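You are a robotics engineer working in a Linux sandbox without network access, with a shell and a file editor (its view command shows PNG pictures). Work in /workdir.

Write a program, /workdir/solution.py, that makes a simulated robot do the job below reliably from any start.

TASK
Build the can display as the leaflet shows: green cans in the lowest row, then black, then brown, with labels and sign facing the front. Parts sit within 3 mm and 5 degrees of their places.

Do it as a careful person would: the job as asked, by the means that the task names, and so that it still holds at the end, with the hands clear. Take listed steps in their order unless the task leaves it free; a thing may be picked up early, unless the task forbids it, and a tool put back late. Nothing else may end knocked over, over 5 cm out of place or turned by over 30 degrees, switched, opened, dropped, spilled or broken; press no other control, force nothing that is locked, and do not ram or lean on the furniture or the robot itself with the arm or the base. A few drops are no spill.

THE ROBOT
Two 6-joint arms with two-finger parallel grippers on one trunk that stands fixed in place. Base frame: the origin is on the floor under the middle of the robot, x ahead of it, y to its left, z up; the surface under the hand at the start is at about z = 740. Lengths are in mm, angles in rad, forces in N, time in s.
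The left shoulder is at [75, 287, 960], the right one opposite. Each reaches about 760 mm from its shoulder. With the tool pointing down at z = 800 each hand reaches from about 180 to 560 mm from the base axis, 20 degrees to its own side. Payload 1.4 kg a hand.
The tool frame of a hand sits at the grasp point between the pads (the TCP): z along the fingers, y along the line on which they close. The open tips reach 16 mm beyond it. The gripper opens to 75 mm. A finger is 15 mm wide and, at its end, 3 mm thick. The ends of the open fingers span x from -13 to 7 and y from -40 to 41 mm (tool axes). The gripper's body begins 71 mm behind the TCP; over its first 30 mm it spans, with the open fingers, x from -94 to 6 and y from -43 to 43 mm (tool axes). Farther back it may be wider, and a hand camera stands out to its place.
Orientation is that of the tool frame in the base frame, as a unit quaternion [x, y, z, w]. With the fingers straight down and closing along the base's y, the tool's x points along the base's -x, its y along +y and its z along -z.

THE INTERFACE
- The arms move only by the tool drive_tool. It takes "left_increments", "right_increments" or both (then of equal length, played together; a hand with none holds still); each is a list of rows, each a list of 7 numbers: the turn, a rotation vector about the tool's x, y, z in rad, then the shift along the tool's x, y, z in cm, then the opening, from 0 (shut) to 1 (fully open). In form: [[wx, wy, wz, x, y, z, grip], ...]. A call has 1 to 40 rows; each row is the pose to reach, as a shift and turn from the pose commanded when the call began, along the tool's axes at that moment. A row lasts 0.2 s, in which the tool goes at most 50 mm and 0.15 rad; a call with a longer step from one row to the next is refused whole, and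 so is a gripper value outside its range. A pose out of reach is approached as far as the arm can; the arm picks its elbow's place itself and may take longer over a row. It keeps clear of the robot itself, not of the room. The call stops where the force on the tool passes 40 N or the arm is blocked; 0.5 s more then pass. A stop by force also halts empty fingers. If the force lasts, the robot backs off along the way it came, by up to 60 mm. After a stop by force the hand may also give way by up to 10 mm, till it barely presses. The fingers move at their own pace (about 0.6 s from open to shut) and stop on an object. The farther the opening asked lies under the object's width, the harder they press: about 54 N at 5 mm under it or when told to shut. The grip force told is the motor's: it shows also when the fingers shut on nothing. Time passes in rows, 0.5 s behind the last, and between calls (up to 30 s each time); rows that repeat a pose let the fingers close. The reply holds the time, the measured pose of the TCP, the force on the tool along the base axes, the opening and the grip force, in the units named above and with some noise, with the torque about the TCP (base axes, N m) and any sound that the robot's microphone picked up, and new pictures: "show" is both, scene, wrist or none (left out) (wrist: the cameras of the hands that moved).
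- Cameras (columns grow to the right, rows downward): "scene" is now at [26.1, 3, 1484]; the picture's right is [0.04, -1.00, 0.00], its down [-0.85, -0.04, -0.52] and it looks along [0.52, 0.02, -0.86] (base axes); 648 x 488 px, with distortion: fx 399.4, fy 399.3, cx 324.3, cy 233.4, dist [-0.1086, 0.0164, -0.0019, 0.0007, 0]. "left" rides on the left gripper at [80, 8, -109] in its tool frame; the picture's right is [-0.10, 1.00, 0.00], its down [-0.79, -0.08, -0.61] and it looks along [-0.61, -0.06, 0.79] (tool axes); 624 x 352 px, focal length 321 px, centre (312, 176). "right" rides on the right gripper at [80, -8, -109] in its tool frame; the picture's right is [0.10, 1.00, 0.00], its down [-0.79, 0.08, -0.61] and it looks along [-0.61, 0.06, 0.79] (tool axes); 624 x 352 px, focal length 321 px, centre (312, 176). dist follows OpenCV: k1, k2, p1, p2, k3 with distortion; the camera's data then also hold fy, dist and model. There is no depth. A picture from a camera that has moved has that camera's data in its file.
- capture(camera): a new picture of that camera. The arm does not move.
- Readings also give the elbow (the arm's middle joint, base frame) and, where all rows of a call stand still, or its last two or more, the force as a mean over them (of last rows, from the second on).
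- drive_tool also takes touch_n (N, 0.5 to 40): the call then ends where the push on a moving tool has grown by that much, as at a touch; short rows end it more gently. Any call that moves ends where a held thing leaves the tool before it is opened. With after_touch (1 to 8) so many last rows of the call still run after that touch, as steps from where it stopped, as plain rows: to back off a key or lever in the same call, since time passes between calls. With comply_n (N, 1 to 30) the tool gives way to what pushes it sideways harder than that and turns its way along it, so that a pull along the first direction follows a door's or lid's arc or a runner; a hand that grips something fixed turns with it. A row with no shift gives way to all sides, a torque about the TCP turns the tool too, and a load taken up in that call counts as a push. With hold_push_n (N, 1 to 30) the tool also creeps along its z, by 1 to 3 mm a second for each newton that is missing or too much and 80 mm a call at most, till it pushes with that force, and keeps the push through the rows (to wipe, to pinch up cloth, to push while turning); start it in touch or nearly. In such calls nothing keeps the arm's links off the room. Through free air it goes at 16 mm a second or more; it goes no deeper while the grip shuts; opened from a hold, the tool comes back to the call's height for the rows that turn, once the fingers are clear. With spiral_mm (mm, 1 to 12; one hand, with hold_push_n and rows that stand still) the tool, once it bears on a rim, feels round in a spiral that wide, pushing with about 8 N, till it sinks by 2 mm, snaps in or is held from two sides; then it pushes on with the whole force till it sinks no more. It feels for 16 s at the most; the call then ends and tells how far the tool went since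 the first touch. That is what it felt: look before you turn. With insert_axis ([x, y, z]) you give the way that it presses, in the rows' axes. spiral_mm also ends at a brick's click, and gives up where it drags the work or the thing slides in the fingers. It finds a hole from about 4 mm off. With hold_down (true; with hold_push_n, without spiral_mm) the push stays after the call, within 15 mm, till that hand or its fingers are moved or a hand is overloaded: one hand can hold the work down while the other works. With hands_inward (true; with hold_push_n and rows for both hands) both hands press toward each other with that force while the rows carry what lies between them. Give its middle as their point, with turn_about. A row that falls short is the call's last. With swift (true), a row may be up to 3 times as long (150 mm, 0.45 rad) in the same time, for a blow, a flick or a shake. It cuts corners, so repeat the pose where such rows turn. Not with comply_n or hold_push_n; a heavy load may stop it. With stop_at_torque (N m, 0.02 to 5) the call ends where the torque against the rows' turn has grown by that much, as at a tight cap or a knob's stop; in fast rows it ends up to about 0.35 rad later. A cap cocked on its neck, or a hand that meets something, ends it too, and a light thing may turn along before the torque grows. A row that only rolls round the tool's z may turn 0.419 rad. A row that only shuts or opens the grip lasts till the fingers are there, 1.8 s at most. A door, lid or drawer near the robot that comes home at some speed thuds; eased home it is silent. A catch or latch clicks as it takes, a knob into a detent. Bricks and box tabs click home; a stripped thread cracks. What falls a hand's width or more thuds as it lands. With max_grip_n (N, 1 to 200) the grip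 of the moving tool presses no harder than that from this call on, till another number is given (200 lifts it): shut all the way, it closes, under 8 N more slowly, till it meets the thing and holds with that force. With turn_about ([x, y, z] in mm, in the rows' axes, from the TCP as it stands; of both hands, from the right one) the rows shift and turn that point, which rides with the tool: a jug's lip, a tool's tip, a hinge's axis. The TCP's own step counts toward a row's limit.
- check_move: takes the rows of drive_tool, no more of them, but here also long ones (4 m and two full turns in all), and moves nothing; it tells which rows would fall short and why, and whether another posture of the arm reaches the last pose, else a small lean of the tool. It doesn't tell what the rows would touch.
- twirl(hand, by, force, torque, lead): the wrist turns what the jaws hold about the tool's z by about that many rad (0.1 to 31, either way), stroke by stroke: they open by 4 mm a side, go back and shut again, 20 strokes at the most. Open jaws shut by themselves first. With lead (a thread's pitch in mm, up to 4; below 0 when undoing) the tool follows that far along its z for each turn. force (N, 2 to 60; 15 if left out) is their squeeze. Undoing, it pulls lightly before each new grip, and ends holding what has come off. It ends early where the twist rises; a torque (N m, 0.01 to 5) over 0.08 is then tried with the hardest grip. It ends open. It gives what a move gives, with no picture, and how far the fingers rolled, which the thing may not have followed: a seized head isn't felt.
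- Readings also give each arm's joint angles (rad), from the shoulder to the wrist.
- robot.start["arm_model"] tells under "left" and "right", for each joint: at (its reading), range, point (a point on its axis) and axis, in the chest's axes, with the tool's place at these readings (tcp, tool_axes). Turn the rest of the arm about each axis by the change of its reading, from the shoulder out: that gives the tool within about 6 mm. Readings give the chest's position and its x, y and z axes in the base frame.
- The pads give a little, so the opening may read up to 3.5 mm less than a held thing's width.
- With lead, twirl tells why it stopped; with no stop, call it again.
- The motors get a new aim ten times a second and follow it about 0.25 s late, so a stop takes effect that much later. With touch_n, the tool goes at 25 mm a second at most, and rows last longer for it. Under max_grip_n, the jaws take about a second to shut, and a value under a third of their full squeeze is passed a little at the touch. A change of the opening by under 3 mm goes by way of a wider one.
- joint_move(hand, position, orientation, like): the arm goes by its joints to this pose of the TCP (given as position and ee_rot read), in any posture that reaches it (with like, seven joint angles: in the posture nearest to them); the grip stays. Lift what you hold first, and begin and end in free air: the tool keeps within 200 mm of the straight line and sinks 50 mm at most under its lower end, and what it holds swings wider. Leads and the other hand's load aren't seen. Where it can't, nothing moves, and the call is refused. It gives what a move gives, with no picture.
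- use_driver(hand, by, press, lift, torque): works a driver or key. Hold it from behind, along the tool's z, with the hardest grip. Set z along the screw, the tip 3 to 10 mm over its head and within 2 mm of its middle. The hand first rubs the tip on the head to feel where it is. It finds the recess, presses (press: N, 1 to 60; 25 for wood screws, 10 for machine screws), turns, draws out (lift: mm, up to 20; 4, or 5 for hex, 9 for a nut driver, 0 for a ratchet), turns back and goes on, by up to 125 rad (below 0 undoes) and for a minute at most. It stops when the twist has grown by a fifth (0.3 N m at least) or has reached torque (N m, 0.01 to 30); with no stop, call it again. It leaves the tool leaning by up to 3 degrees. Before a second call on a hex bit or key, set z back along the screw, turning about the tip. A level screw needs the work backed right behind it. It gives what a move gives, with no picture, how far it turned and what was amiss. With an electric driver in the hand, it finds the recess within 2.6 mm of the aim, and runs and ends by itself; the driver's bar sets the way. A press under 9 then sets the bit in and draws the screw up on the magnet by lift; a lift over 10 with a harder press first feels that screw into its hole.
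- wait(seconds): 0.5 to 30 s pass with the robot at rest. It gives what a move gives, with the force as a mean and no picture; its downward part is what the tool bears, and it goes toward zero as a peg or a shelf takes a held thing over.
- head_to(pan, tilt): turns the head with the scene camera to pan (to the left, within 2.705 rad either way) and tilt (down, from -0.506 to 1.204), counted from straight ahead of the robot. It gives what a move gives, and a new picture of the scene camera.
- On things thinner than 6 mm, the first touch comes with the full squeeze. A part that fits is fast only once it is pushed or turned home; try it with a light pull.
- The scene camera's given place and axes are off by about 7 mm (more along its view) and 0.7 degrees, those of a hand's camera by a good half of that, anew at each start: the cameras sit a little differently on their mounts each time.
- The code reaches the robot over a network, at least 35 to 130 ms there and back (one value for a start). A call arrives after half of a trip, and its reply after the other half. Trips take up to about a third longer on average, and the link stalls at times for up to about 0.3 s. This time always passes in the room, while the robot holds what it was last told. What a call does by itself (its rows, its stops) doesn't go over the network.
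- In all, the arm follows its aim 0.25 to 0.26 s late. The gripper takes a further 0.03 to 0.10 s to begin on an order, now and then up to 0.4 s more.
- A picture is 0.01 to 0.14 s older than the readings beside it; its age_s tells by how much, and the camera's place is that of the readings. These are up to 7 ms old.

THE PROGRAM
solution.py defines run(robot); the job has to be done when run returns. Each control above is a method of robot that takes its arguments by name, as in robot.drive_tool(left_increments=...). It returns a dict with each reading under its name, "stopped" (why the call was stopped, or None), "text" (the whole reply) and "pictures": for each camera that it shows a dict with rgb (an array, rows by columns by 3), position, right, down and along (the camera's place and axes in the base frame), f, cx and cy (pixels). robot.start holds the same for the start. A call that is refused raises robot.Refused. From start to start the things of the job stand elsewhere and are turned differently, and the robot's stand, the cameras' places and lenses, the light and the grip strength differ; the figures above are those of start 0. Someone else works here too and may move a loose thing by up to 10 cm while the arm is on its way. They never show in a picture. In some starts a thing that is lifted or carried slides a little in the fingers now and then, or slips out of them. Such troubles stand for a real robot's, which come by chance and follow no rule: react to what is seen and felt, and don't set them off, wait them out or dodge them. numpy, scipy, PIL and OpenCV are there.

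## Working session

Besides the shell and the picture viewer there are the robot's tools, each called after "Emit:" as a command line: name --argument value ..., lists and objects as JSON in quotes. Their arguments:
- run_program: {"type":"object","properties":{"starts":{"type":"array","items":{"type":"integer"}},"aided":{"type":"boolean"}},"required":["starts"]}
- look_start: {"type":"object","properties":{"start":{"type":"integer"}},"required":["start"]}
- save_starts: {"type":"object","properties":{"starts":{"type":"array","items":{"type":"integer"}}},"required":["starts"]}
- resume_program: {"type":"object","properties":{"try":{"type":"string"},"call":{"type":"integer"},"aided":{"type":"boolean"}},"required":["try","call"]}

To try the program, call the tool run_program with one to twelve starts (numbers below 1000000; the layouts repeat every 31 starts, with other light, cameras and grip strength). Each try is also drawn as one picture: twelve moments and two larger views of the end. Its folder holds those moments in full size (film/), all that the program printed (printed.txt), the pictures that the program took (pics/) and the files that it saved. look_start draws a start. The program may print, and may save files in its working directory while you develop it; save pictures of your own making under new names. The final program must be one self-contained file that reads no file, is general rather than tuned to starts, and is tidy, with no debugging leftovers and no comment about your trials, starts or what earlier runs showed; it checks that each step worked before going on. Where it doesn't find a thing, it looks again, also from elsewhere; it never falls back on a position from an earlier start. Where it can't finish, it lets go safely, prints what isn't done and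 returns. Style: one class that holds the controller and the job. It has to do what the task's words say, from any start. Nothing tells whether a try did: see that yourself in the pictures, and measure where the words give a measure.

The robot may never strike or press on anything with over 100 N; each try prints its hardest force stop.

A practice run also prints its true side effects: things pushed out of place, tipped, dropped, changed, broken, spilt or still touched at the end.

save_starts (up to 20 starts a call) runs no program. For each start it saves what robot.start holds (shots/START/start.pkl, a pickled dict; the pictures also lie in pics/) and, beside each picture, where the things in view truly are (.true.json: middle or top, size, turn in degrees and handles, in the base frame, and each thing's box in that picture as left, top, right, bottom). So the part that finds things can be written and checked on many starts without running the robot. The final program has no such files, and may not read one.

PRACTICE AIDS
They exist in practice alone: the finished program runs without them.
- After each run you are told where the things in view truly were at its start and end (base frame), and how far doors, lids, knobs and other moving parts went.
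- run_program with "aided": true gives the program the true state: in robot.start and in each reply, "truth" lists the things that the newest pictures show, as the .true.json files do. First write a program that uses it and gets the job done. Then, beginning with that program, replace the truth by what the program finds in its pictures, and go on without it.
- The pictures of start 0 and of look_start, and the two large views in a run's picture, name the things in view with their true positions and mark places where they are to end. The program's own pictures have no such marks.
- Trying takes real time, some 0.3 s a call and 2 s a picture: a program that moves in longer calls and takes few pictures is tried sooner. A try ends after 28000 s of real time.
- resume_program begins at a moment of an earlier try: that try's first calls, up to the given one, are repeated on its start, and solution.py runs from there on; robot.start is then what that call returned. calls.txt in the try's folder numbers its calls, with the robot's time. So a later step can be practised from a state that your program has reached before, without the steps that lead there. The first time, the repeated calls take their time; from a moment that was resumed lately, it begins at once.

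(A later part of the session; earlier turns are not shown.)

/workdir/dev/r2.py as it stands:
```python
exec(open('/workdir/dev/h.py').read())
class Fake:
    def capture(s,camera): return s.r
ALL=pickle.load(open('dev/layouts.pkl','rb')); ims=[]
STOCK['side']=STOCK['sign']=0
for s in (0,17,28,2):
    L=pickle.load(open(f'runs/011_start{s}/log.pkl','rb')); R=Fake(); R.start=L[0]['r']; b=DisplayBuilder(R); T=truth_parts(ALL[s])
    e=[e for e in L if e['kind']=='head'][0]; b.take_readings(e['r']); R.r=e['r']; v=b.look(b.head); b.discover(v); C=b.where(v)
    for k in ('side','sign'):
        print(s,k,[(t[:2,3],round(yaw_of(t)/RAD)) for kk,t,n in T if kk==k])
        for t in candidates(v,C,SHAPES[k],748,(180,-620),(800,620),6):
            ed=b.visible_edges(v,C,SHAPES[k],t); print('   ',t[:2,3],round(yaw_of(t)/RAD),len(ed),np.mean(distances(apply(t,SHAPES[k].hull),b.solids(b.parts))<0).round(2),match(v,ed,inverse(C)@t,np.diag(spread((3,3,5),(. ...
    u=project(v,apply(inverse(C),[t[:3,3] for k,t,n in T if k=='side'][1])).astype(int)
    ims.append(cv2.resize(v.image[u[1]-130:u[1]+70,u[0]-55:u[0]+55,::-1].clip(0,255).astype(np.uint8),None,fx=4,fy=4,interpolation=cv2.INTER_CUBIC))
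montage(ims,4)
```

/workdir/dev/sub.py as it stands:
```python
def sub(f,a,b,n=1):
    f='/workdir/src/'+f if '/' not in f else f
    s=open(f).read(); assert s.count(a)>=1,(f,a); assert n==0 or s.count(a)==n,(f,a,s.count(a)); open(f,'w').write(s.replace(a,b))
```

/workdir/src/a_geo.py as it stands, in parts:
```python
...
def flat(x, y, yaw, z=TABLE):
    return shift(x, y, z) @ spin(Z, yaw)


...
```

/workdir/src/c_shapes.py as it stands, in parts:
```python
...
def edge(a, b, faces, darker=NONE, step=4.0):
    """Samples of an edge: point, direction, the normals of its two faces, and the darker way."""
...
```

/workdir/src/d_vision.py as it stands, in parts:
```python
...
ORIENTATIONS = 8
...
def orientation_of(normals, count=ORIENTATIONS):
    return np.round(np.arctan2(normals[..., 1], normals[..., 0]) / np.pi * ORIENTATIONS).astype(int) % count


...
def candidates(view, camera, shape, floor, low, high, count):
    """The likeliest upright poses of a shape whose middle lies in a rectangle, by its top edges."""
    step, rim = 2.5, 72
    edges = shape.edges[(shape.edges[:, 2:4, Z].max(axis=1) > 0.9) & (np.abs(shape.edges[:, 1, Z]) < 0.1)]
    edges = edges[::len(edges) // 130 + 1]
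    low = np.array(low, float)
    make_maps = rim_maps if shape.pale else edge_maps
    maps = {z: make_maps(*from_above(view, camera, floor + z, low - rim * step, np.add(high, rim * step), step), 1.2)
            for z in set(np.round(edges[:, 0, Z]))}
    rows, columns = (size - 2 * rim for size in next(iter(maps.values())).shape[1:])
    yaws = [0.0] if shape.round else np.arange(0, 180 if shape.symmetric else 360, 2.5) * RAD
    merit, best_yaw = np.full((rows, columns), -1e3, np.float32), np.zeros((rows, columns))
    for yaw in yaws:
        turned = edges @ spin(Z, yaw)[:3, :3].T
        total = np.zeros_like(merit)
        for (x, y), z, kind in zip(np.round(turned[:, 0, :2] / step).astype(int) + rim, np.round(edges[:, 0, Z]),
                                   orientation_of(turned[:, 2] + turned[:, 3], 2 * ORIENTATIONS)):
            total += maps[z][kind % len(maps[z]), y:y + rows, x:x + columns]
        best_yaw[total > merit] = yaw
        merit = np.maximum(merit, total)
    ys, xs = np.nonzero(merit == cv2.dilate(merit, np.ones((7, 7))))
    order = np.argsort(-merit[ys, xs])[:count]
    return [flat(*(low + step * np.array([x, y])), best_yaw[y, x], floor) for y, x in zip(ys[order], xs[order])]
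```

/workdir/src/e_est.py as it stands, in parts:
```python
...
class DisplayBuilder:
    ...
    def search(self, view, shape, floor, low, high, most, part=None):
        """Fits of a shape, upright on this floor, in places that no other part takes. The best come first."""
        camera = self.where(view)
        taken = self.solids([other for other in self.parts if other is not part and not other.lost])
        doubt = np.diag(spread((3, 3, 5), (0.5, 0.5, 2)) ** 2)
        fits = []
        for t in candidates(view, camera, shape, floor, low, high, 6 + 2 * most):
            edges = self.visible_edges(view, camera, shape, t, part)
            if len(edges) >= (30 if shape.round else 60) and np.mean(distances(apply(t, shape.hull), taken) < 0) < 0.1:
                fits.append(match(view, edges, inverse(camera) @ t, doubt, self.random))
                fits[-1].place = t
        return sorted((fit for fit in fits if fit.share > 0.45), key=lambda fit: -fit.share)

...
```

```bash
cd /workdir; python - <<'E'
exec(open('dev/sub.py').read())
sub('d_vision.py','''    edges = edges[::len(edges) // 130 + 1]
    low = np.array(low, float)
''','''    edges = np.vstack([edges[::len(edges) // 160 + 1]] + [
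        edge((x + way * radius, -2, z + height / 2), (x + way * radius, 2, z + height / 2), (EZ, -way * EX), step=0.5)
        for x, z, height, radius in shape.pegs for way in (1, -1)])
    kinds = orientation_of(edges[:, 1])
    weights = np.bincount(kinds)[kinds] ** -0.6
    low = np.array(low, float)
''')
sub('d_vision.py','''        for (x, y), z, kind in zip(np.round(turned[:, 0, :2] / step).astype(int) + rim, np.round(edges[:, 0, Z]),
                                   orientation_of(turned[:, 2] + turned[:, 3], 2 * ORIENTATIONS)):
            total += maps[z][kind % len(maps[z]), y:y + rows, x:x + columns]
''','''        cells = np.round(turned[:, 0, :2] / step).astype(int) + rim
        kinds = orientation_of(turned[:, 2] + turned[:, 3], 2 * ORIENTATIONS)
        for (x, y), z, kind, weight in zip(cells, np.round(edges[:, 0, Z]), kinds, weights / weights.sum()):
            total += np.float32(weight) * maps[z][kind % len(maps[z]), y:y + rows, x:x + columns]
''')
sub('d_vision.py','''    return [flat(*(low + step * np.array([x, y])), best_yaw[y, x], floor) for y, x in zip(ys[order], xs[order])]''','''    return [(flat(*(low + step * np.array([x, y])), best_yaw[y, x], floor), merit[y, x])
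            for y, x in zip(ys[order], xs[order])]''')
sub('e_est.py','for t in candidates(','for t, merit in candidates(')
sub('e_est.py','''                fits[-1].place = t
        return sorted((fit for fit in fits if fit.share > 0.45), key=lambda fit: -fit.share)''','''                fits[-1].place, fits[-1].merit = t, merit
        return sorted((fit for fit in fits if fit.share > 0.4), key=lambda fit: -fit.merit - 0.3 * fit.share)''')
sub('dev/r2.py','for t in cand','for t,m in cand'); sub('dev/r2.py',"print('   ',","print('   ',m.round(2),"); sub('dev/r2.py','(0,17,28,2)','(0,3,28,5,21,9)'); sub('dev/r2.py','620),6)','620),4)')
E
python dev/r2.py
```

```text
0 side [(array([ 424., -143.]), -1), (array([ 423., -188.]), -1)]
    0.6 [ 417.5 -200. ] 0 407 0.0 0.7217605388070542
    0.57 [ 417.5 -155. ] 0 407 0.0 0.6788887629193107
    0.41 [ 347.5 -150. ] 170 391 0.0 0.24923642015165387
    0.39 [ 392.5 -197.5] 168 390 0.0 0.24381169775874828
0 sign [(array([ 423., -233.]), 179)]
    0.66 [ 417.5 -247.5] 0 281 0.0 0.7297739800637397
    0.54 [ 435.  -247.5] 0 281 0.0 0.7107670718485906
    0.5 [ 392.5 -247.5] 0 281 0.0 0.5805712973351387
    0.49 [ 482.5 -247.5] 0 281 0.0 0.40706677712124484
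3 side [(array([435., -40.]), 0), (array([435., -85.]), 0)]
    0.6 [437.5 -35. ] 0 293 0.0 0.7599451318977636
    0.6 [437.5 -80. ] 0 407 0.0 0.6625386912129926
    0.52 [410. -35.] 178 275 0.0 0.5580783175809
    0.5 [455.  -37.5] 178 274 0.0 0.664610989045893
3 sign [(array([ 435., -130.]), -180)]
    0.68 [ 437.5 -127.5] 0 281 0.0 0.8013393841783183
    0.53 [ 475.  -127.5] 0 281 0.0 0.6267104920549101
    0.47 [447.5 -37.5] 178 187 0.0 0.516899941420339
    0.45 [522.5 -40. ] 178 187 0.0 0.5044953697843668
28 side [(array([491., -34.]), -3), (array([489., -79.]), -3)]
    0.58 [485. -75.] -3 293 0.0 0.6731877678272005
    0.54 [487.5 -30. ] -3 293 0.0 0.7655906446052454
    0.54 [460. -30.] 178 274 0.0 0.71409506377072
    0.53 [425.  -27.5] 178 280 0.0 0.5391140253361862
28 sign [(array([ 486., -124.]), 177)]
    0.59 [ 482.5 -122.5] 178 407 0.0 0.4471185140757448
    0.56 [ 497.5 -122.5] 178 407 0.0 0.3437091341056418
    0.47 [492.5 -77.5] 175 187 0.0 0.5522751176837853
    0.46 [495.  -32.5] 175 189 0.0 0.5546400392605878
5 side [(array([479., -78.]), 0), (array([ 479., -123.]), 0)]
    0.62 [ 480. -120.] 0 407 0.0 0.7343850673576656
    0.62 [480. -75.] 0 367 0.0 0.7168433998144922
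    0.47 [452.5 -72.5] 175 274 0.0 0.44505862397695145
    0.46 [420.  -72.5] 175 275 0.0 0.3942939724038527
5 sign [(array([ 479., -168.]), 180)]
    0.72 [ 477.5 -165. ] 0 281 0.0 0.8688227913555607
    0.6 [ 505. -165.] 0 281 0.0 0.716839201554885
    0.56 [ 535. -165.] 0 256 0.14 0.6650215489104367
    0.47 [487.5 -77.5] 178 187 0.0 0.4514012760584556
21 side [(array([503., -71.]), 2), (array([ 504., -116.]), 2)]
    0.6 [ 505. -115.] 0 407 0.0 0.7677931482798235
    0.53 [505. -70.] 0 303 0.0 0.831334726779762
    0.47 [440.  -67.5] 175 274 0.0 0.43352235505596015
    0.44 [475.  -67.5] 175 273 0.0 0.5126375219350375
21 sign [(array([ 505., -161.]), -178)]
    0.58 [ 505. -160.] 0 281 0.0 0.8586615761113139
    0.52 [ 537.5 -160. ] 0 281 0.0 0.7510346267020379
    0.51 [180. -80.] 90 242 0.0 0.530027546595292
    0.48 [ 460. -160.] 0 281 0.0 0.6410638986375485
9 side [(array([441., -83.]), -1), (array([ 440., -128.]), -1)]
    0.62 [440. -75.] 0 392 0.0 0.7695831043451393
    0.57 [ 437.5 -120. ] 0 407 0.0 0.7195678885353037
    0.48 [412.5 -72.5] 175 275 0.0 0.48510709665610885
    0.48 [367.5 -70. ] 175 276 0.0 0.38367122905604234
9 sign [(array([ 439., -173.]), 179)]
    0.69 [ 437.5 -165. ] 0 281 0.0 0.8303825433835363
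    0.57 [ 460. -165.] 0 281 0.0 0.7033076326890821
    0.52 [ 490. -165.] 0 281 0.0 0.5943308034637551
    0.49 [447.5 -75. ] 178 187 0.0 0.6082000066051438
```

```bash
cd /workdir && ls -la src dev && wc -l src/*.py && cat src/a_geo.py src/b_arm.py
```

```text
dev:
total 515560
drwxr-xr-x 3 agent agent      4096 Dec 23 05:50 .
drwxr-xr-x 8 agent agent      4096 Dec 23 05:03 ..
-rw-r--r-- 1 agent agent   2485057 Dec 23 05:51 a.png
-rw-r--r-- 1 agent agent       929 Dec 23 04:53 a1.py
-rw-r--r-- 1 agent agent       858 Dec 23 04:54 a2.py
-rw-r--r-- 1 agent agent       591 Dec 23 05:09 a3.py
-rw-r--r-- 1 agent agent       744 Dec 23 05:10 a4.py
-rw-r--r-- 1 agent agent       497 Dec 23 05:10 a5.py
-rw-r--r-- 1 agent agent      1999 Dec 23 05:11 a6.py
-rw-r--r-- 1 agent agent    148643 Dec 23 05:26 b.png
-rw-r--r-- 1 agent agent      4015 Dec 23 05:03 ba.py
-rw-r--r-- 1 agent agent      2443 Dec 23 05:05 ba2.py
-rw-r--r-- 1 agent agent 220314939 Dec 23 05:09 ba_007_start15.pkl
-rw-r--r-- 1 agent agent 220320152 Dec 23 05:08 ba_007_start46.pkl
-rw-r--r-- 1 agent agent       344 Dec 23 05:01 dump.py
-rw-r--r-- 1 agent agent      1710 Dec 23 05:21 fing.py
-rw-r--r-- 1 agent agent      3357 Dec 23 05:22 fing2.py
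-rw-r--r-- 1 agent agent      2889 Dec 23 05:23 fing3.py
-rw-r--r-- 1 agent agent  70300512 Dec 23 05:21 fv.pkl
-rw-r--r-- 1 agent agent      2010 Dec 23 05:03 geo.py
-rw-r--r-- 1 agent agent      1838 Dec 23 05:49 h.py
drwxr-xr-x 2 agent agent      4096 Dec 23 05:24 im
-rw-r--r-- 1 agent agent      1449 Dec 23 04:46 kin.py
-rw-r--r-- 1 agent agent     81177 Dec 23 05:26 layouts.pkl
-rw-r--r-- 1 agent agent      1832 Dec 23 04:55 lib0.py
-rw-r--r-- 1 agent agent   4084784 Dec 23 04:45 m0.png
-rw-r--r-- 1 agent agent   4069716 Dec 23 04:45 m1.png
-rw-r--r-- 1 agent agent   4293399 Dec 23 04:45 m2.png
-rw-r--r-- 1 agent agent   1678776 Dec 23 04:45 m3.png
-rw-r--r-- 1 agent agent      1523 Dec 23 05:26 maps.py
-rw-r--r-- 1 agent agent       931 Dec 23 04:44 mont.py
-rw-r--r-- 1 agent agent      1406 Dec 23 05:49 r1.py
-rw-r--r-- 1 agent agent      1174 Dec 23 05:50 r2.py
-rw-r--r-- 1 agent agent      1023 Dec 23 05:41 s1.py
-rw-r--r-- 1 agent agent       709 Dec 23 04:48 show.py
-rw-r--r-- 1 agent agent       198 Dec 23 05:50 sub.py
-rw-r--r-- 1 agent agent       479 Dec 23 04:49 t1.py
-rw-r--r-- 1 agent agent      2232 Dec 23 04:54 t2.py
-rw-r--r-- 1 agent agent       407 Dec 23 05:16 t3.py
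-rw-r--r-- 1 agent agent      1878 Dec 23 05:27 t4.py
-rw-r--r-- 1 agent agent       671 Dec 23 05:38 t5.py
-rw-r--r-- 1 agent agent      7176 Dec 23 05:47 vis0.py

src:
total 64
drwxr-xr-x 2 agent agent  4096 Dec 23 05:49 .
drwxr-xr-x 8 agent agent  4096 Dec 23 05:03 ..
-rw-r--r-- 1 agent agent  2952 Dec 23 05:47 a_geo.py
-rw-r--r-- 1 agent agent  5553 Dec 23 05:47 b_arm.py
-rw-r--r-- 1 agent agent  9165 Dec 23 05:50 c_shapes.py
-rw-r--r-- 1 agent agent 12618 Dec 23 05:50 d_vision.py
-rw-r--r-- 1 agent agent 14639 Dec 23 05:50 e_est.py
  106 src/a_geo.py
  107 src/b_arm.py
  197 src/c_shapes.py
  231 src/d_vision.py
  291 src/e_est.py
  932 total
"""Builds the can display: base turned to the front, sides, shelves, sign, then the cans.

Every picture is matched against edge models of the parts. One Kalman filter holds the
parts' poses together with the errors of the arms and cameras. Units are mm, rad and N.
"""
from itertools import product
from types import SimpleNamespace as Record

import cv2
import numpy as np
from scipy.spatial.transform import Rotation

RAD = np.pi / 180
X, Y, Z = range(3)
EX, EY, EZ = np.eye(3)
TABLE = 740.0


# ------------------------------------------------------------------ poses (4 x 4 matrices)

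def norm(v):
    return np.linalg.norm(v, axis=-1)


def unit(v):
    v = np.asarray(v, float)
    return v / np.maximum(norm(v), 1e-9)[..., None]


def wrap(angle, period=2 * np.pi):
    return (angle + period / 2) % period - period / 2


def pose(position, rotation):
    t = np.eye(4)
    t[:3, 3], t[:3, :3] = position, rotation
    return t


def shift(x=0.0, y=0.0, z=0.0):
    return pose((x, y, z), np.eye(3))


def spin(axis, angle):
    """The turn about X, Y or Z; an array of angles gives an array of poses."""
    t = np.tile(np.eye(4), np.shape(angle) + (1, 1))
    a, b = (axis + 1) % 3, (axis + 2) % 3
    t[..., a, a] = t[..., b, b] = np.cos(angle)
    t[..., b, a], t[..., a, b] = np.sin(angle), -np.sin(angle)
    return t


def flat(x, y, yaw, z=TABLE):
    return shift(x, y, z) @ spin(Z, yaw)


def about(point, motion):
    return shift(*point) @ motion @ shift(*-np.asarray(point, float))


def inverse(t):
    return np.linalg.inv(t)


def apply(t, points):
    return np.asarray(points, float) @ np.swapaxes(t[..., :3, :3], -1, -2) + (
        t[..., None, :3, 3] if t.ndim > 2 else t[:3, 3])


def nudge(vector):
    """The pose with this shift (first three numbers) and rotation vector (last three)."""
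    return pose(vector[:3], cv2.Rodrigues(np.array(vector[3:], float))[0])


def offset(a, b):
    """The vector v for which a @ nudge(v) is b."""
    step = inverse(a) @ b
    return np.concatenate([step[:3, 3], Rotation.from_matrix(step[:3, :3]).as_rotvec()])


def adjoint(t):
    """Turns a small nudge of the frame t into the same motion, as a nudge of t's parent."""
    result = np.zeros((6, 6))
    result[:3, :3] = result[3:, 3:] = t[:3, :3]
    result[:3, 3:] = np.cross(t[:3, 3], t[:3, :3].T).T
    return result


def between(a, b, step, turn):
    """Poses on the straight way from a (left out) to b, at most this far apart."""
    v = offset(a, b)
    count = int(max(norm(v[:3]) / step, norm(v[3:]) / turn)) + 1
    return [a @ nudge(v * (i + 1) / count) for i in range(count)]


def yaw_of(t):
    return np.arctan2(t[1, 0] - t[0, 1], t[0, 0] + t[1, 1])


def tilt_of(t):
    return np.arccos(np.clip(t[2, 2], -1, 1))


def spread(mm, degrees):
    """Six standard deviations of a nudge, from one or three numbers for shift and turn each."""
    return np.concatenate([np.ones(3) * mm, np.ones(3) * degrees * RAD])


# ------------------------------------------------------------------ the arms

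JOINTS = [0, 1, 3, 4, 5, 6]
JOINT_AXES = (Z, Y, Y, Y, X, Z)
LINK_MASSES = ((1, (132, 0, 0), 1.4), (2, (126, 0, 0), 1.0), (3, (0, 0, -74), 0.45),
               (4, (0, 0, -35), 0.4), (6, (-40, 0, -90), 0.65))
STIFFNESS = np.array([80, 80, 80, 5, 5, 5]) * 1000.0
FRICTION_LAG = np.array([[9, 27, 22, 22, 15, 15], [-9, -19, -22, -20, -16, -15]]) / 1000
FULL_OPENING = 75.0
TIP = 15.5
DOWN = spin(Y, np.pi)

# Balls (x, y, z, radius) that fill a finger, with y counted from its pad, and the rest of a hand.
FINGER_BALLS = np.array([
    (4.5, 1, 14.5, 1), (-4.5, 1, 14.5, 1), (5, 2, 7, 2), (-3, 2, 7, 2), (-10, 2, 7, 2),
    (5, 2.5, -2, 2.5), (-6, 2.5, -2, 2.5), (-17, 2.5, -2, 2.5), (5, 3.5, -14, 3.5),
    (-6, 3.5, -14, 3.5), (-16, 3.5, -14, 3.5), (-26, 3.5, -14, 3.5), (2, 7, -32, 7),
    (-18, 7, -32, 7), (-38, 7, -32, 7), (-2, 11, -54, 11), (-26, 11, -54, 11), (-52, 11, -54, 11)])
PALM_BALLS = np.array(
    [(x, y, -86, 17) for x in (-9, -33, -56, -79) for y in (-33, -11, 11, 33)]
    + [(-45, 0, z, 36) for z in (-125, -165)]
    + [(88, 0, -119, 29), (50, 0, -135, 12), (20, 0, -140, 12)])


def arm_geometry(start, name):
    """The arm as a chain of plain turns and shifts, from the model that the robot tells."""
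    model = start['arm_model'][name]
    at, limits, point, axis = (np.array(model[key], float)[JOINTS] for key in ('at', 'range', 'point', 'axis'))
    outward = np.cross(axis[1], EZ)
    outward *= np.sign(outward @ (point[1] - point[0]))
    heading = np.arctan2(outward[1], outward[0])
    plane = inverse(shift(*point[0]) @ spin(Z, heading))
    p, a = apply(plane, point), axis @ plane[:3, :3].T
    sign = np.sign([a[0, Z], a[1, Y], a[2, Y], a[3, Y], a[4, X], a[5, Z]])
    a = a * sign[:, None]
    pitch = [np.arctan2(-v[Z], v[X]) for v in (p[2] - p[1], p[3] - p[2], a[4])]
    angles = np.array([heading, *np.diff(pitch, prepend=0), -np.arcsin(a[5, Y]), at[5] * sign[5]])
    drop = (p[4] - p[3]) @ np.cross(a[4], EY)
    links = [shift(), shift(p[1, X], 0, p[1, Z]), shift(norm(p[2] - p[1])), shift(norm(p[3] - p[2])),
             shift(z=drop), shift(), shift()]
    arm = Record(root=point[0] + start['chest position'], sign=sign, zero=angles - at * sign,
                 limits=limits, links=links)
    tool = pose(np.array(model['tcp']) - point[0], Rotation.from_matrix(np.transpose(model['tool_axes'])).as_matrix())
    links[6] = inverse(link_frames(arm, at)[5]) @ tool
    return arm


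def link_frames(arm, joints):
    """The frames of the six links and of the tool, seen from the arm's root."""
    angles = joints * arm.sign + arm.zero
    frames, t = [], np.eye(4)
    for i, axis in enumerate(JOINT_AXES):
        t = t @ arm.links[i] @ spin(axis, angles[..., i])
        frames.append(t)
    return np.stack(frames + [t @ arm.links[6]], axis=-3)


def solve_arm(arm, tool):
    """The joints that give these tool poses, and how far (rad) the elbow is from stretched."""
    wrist = tool @ inverse(arm.links[6])
    x, y, z = np.moveaxis(wrist[..., :3, 3], -1, 0)
    heading = np.arctan2(y, x)
    r = spin(Z, -heading) @ wrist
    pitch = np.arctan2(r[..., 0, 2], r[..., 2, 2])
    upper, fore, drop = arm.links[2][X, 3], arm.links[3][X, 3], arm.links[4][Z, 3]
    out = np.hypot(x, y) - arm.links[1][X, 3] - drop * np.sin(pitch)
    up = z - arm.links[1][Z, 3] - drop * np.cos(pitch)
    elbow = np.arccos(np.clip((out ** 2 + up ** 2 - upper ** 2 - fore ** 2) / (2 * upper * fore), -1, 1))
    shoulder = -np.arctan2(up, out) - np.arctan2(fore * np.sin(elbow), upper + fore * np.cos(elbow))
    angles = np.stack([heading, shoulder, elbow, pitch - shoulder - elbow,
                       -np.arcsin(np.clip(r[..., 1, 2], -1, 1)), np.arctan2(r[..., 1, 0], r[..., 1, 1])], axis=-1)
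    middle = arm.limits.mean(axis=1)
    return middle + wrap((angles - arm.zero) * arm.sign - middle), elbow


def joint_axes(arm, frames):
    """The directions of the six joint axes and a point on each."""
    axes = np.stack([frames[..., i, :3, axis] for i, axis in enumerate(JOINT_AXES)], axis=-2)
    return axes * arm.sign[:, None], frames[..., :6, :3, 3]


def torques(arm, frames, link, point, force):
    """The joint torques (N mm) of a force that acts on this point of a link."""
    axes, pivots = joint_axes(arm, frames)
    where = apply(frames[..., link, :, :], [point])
    return (axes * np.cross(where - pivots, force)).sum(axis=-1) * (np.arange(6) <= link)


def error_terms(arm, joints, lag):
    """What a joint's true angle may differ by from its reading: a constant, flex, sag and play."""
    frames = link_frames(arm, joints)
    weight = sum(torques(arm, frames, link, point, -9.81 * kg * EZ) for link, point, kg in LINK_MASSES)
    lag = lag * np.ones_like(joints)
    return np.stack([np.ones_like(lag), lag, weight / 1000, np.tanh(lag / 0.01)], axis=-2)


def arm_balls(frames, opening):
    """Centres and radii of balls that fill the arm: the fingers first, the upper arm last."""
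    finger = FINGER_BALLS + (0, opening / 2, 0, 0)
    hand = np.vstack([finger, finger * (1, -1, 1, 1), PALM_BALLS])
    groups = ((6, hand), (3, np.array([(20, 0, -70, 40), (0, 0, 0, 42)])),
              (2, np.array([(x, 0, 0, 42) for x in range(0, 250, 50)])),
              (1, np.array([(x, 0, 0, 45) for x in range(0, 250, 50)])))
    centres = np.concatenate([apply(frames[..., link, :, :], balls[:, :3]) for link, balls in groups], axis=-2)
    return centres, np.concatenate([balls[:, 3] for _, balls in groups])
```

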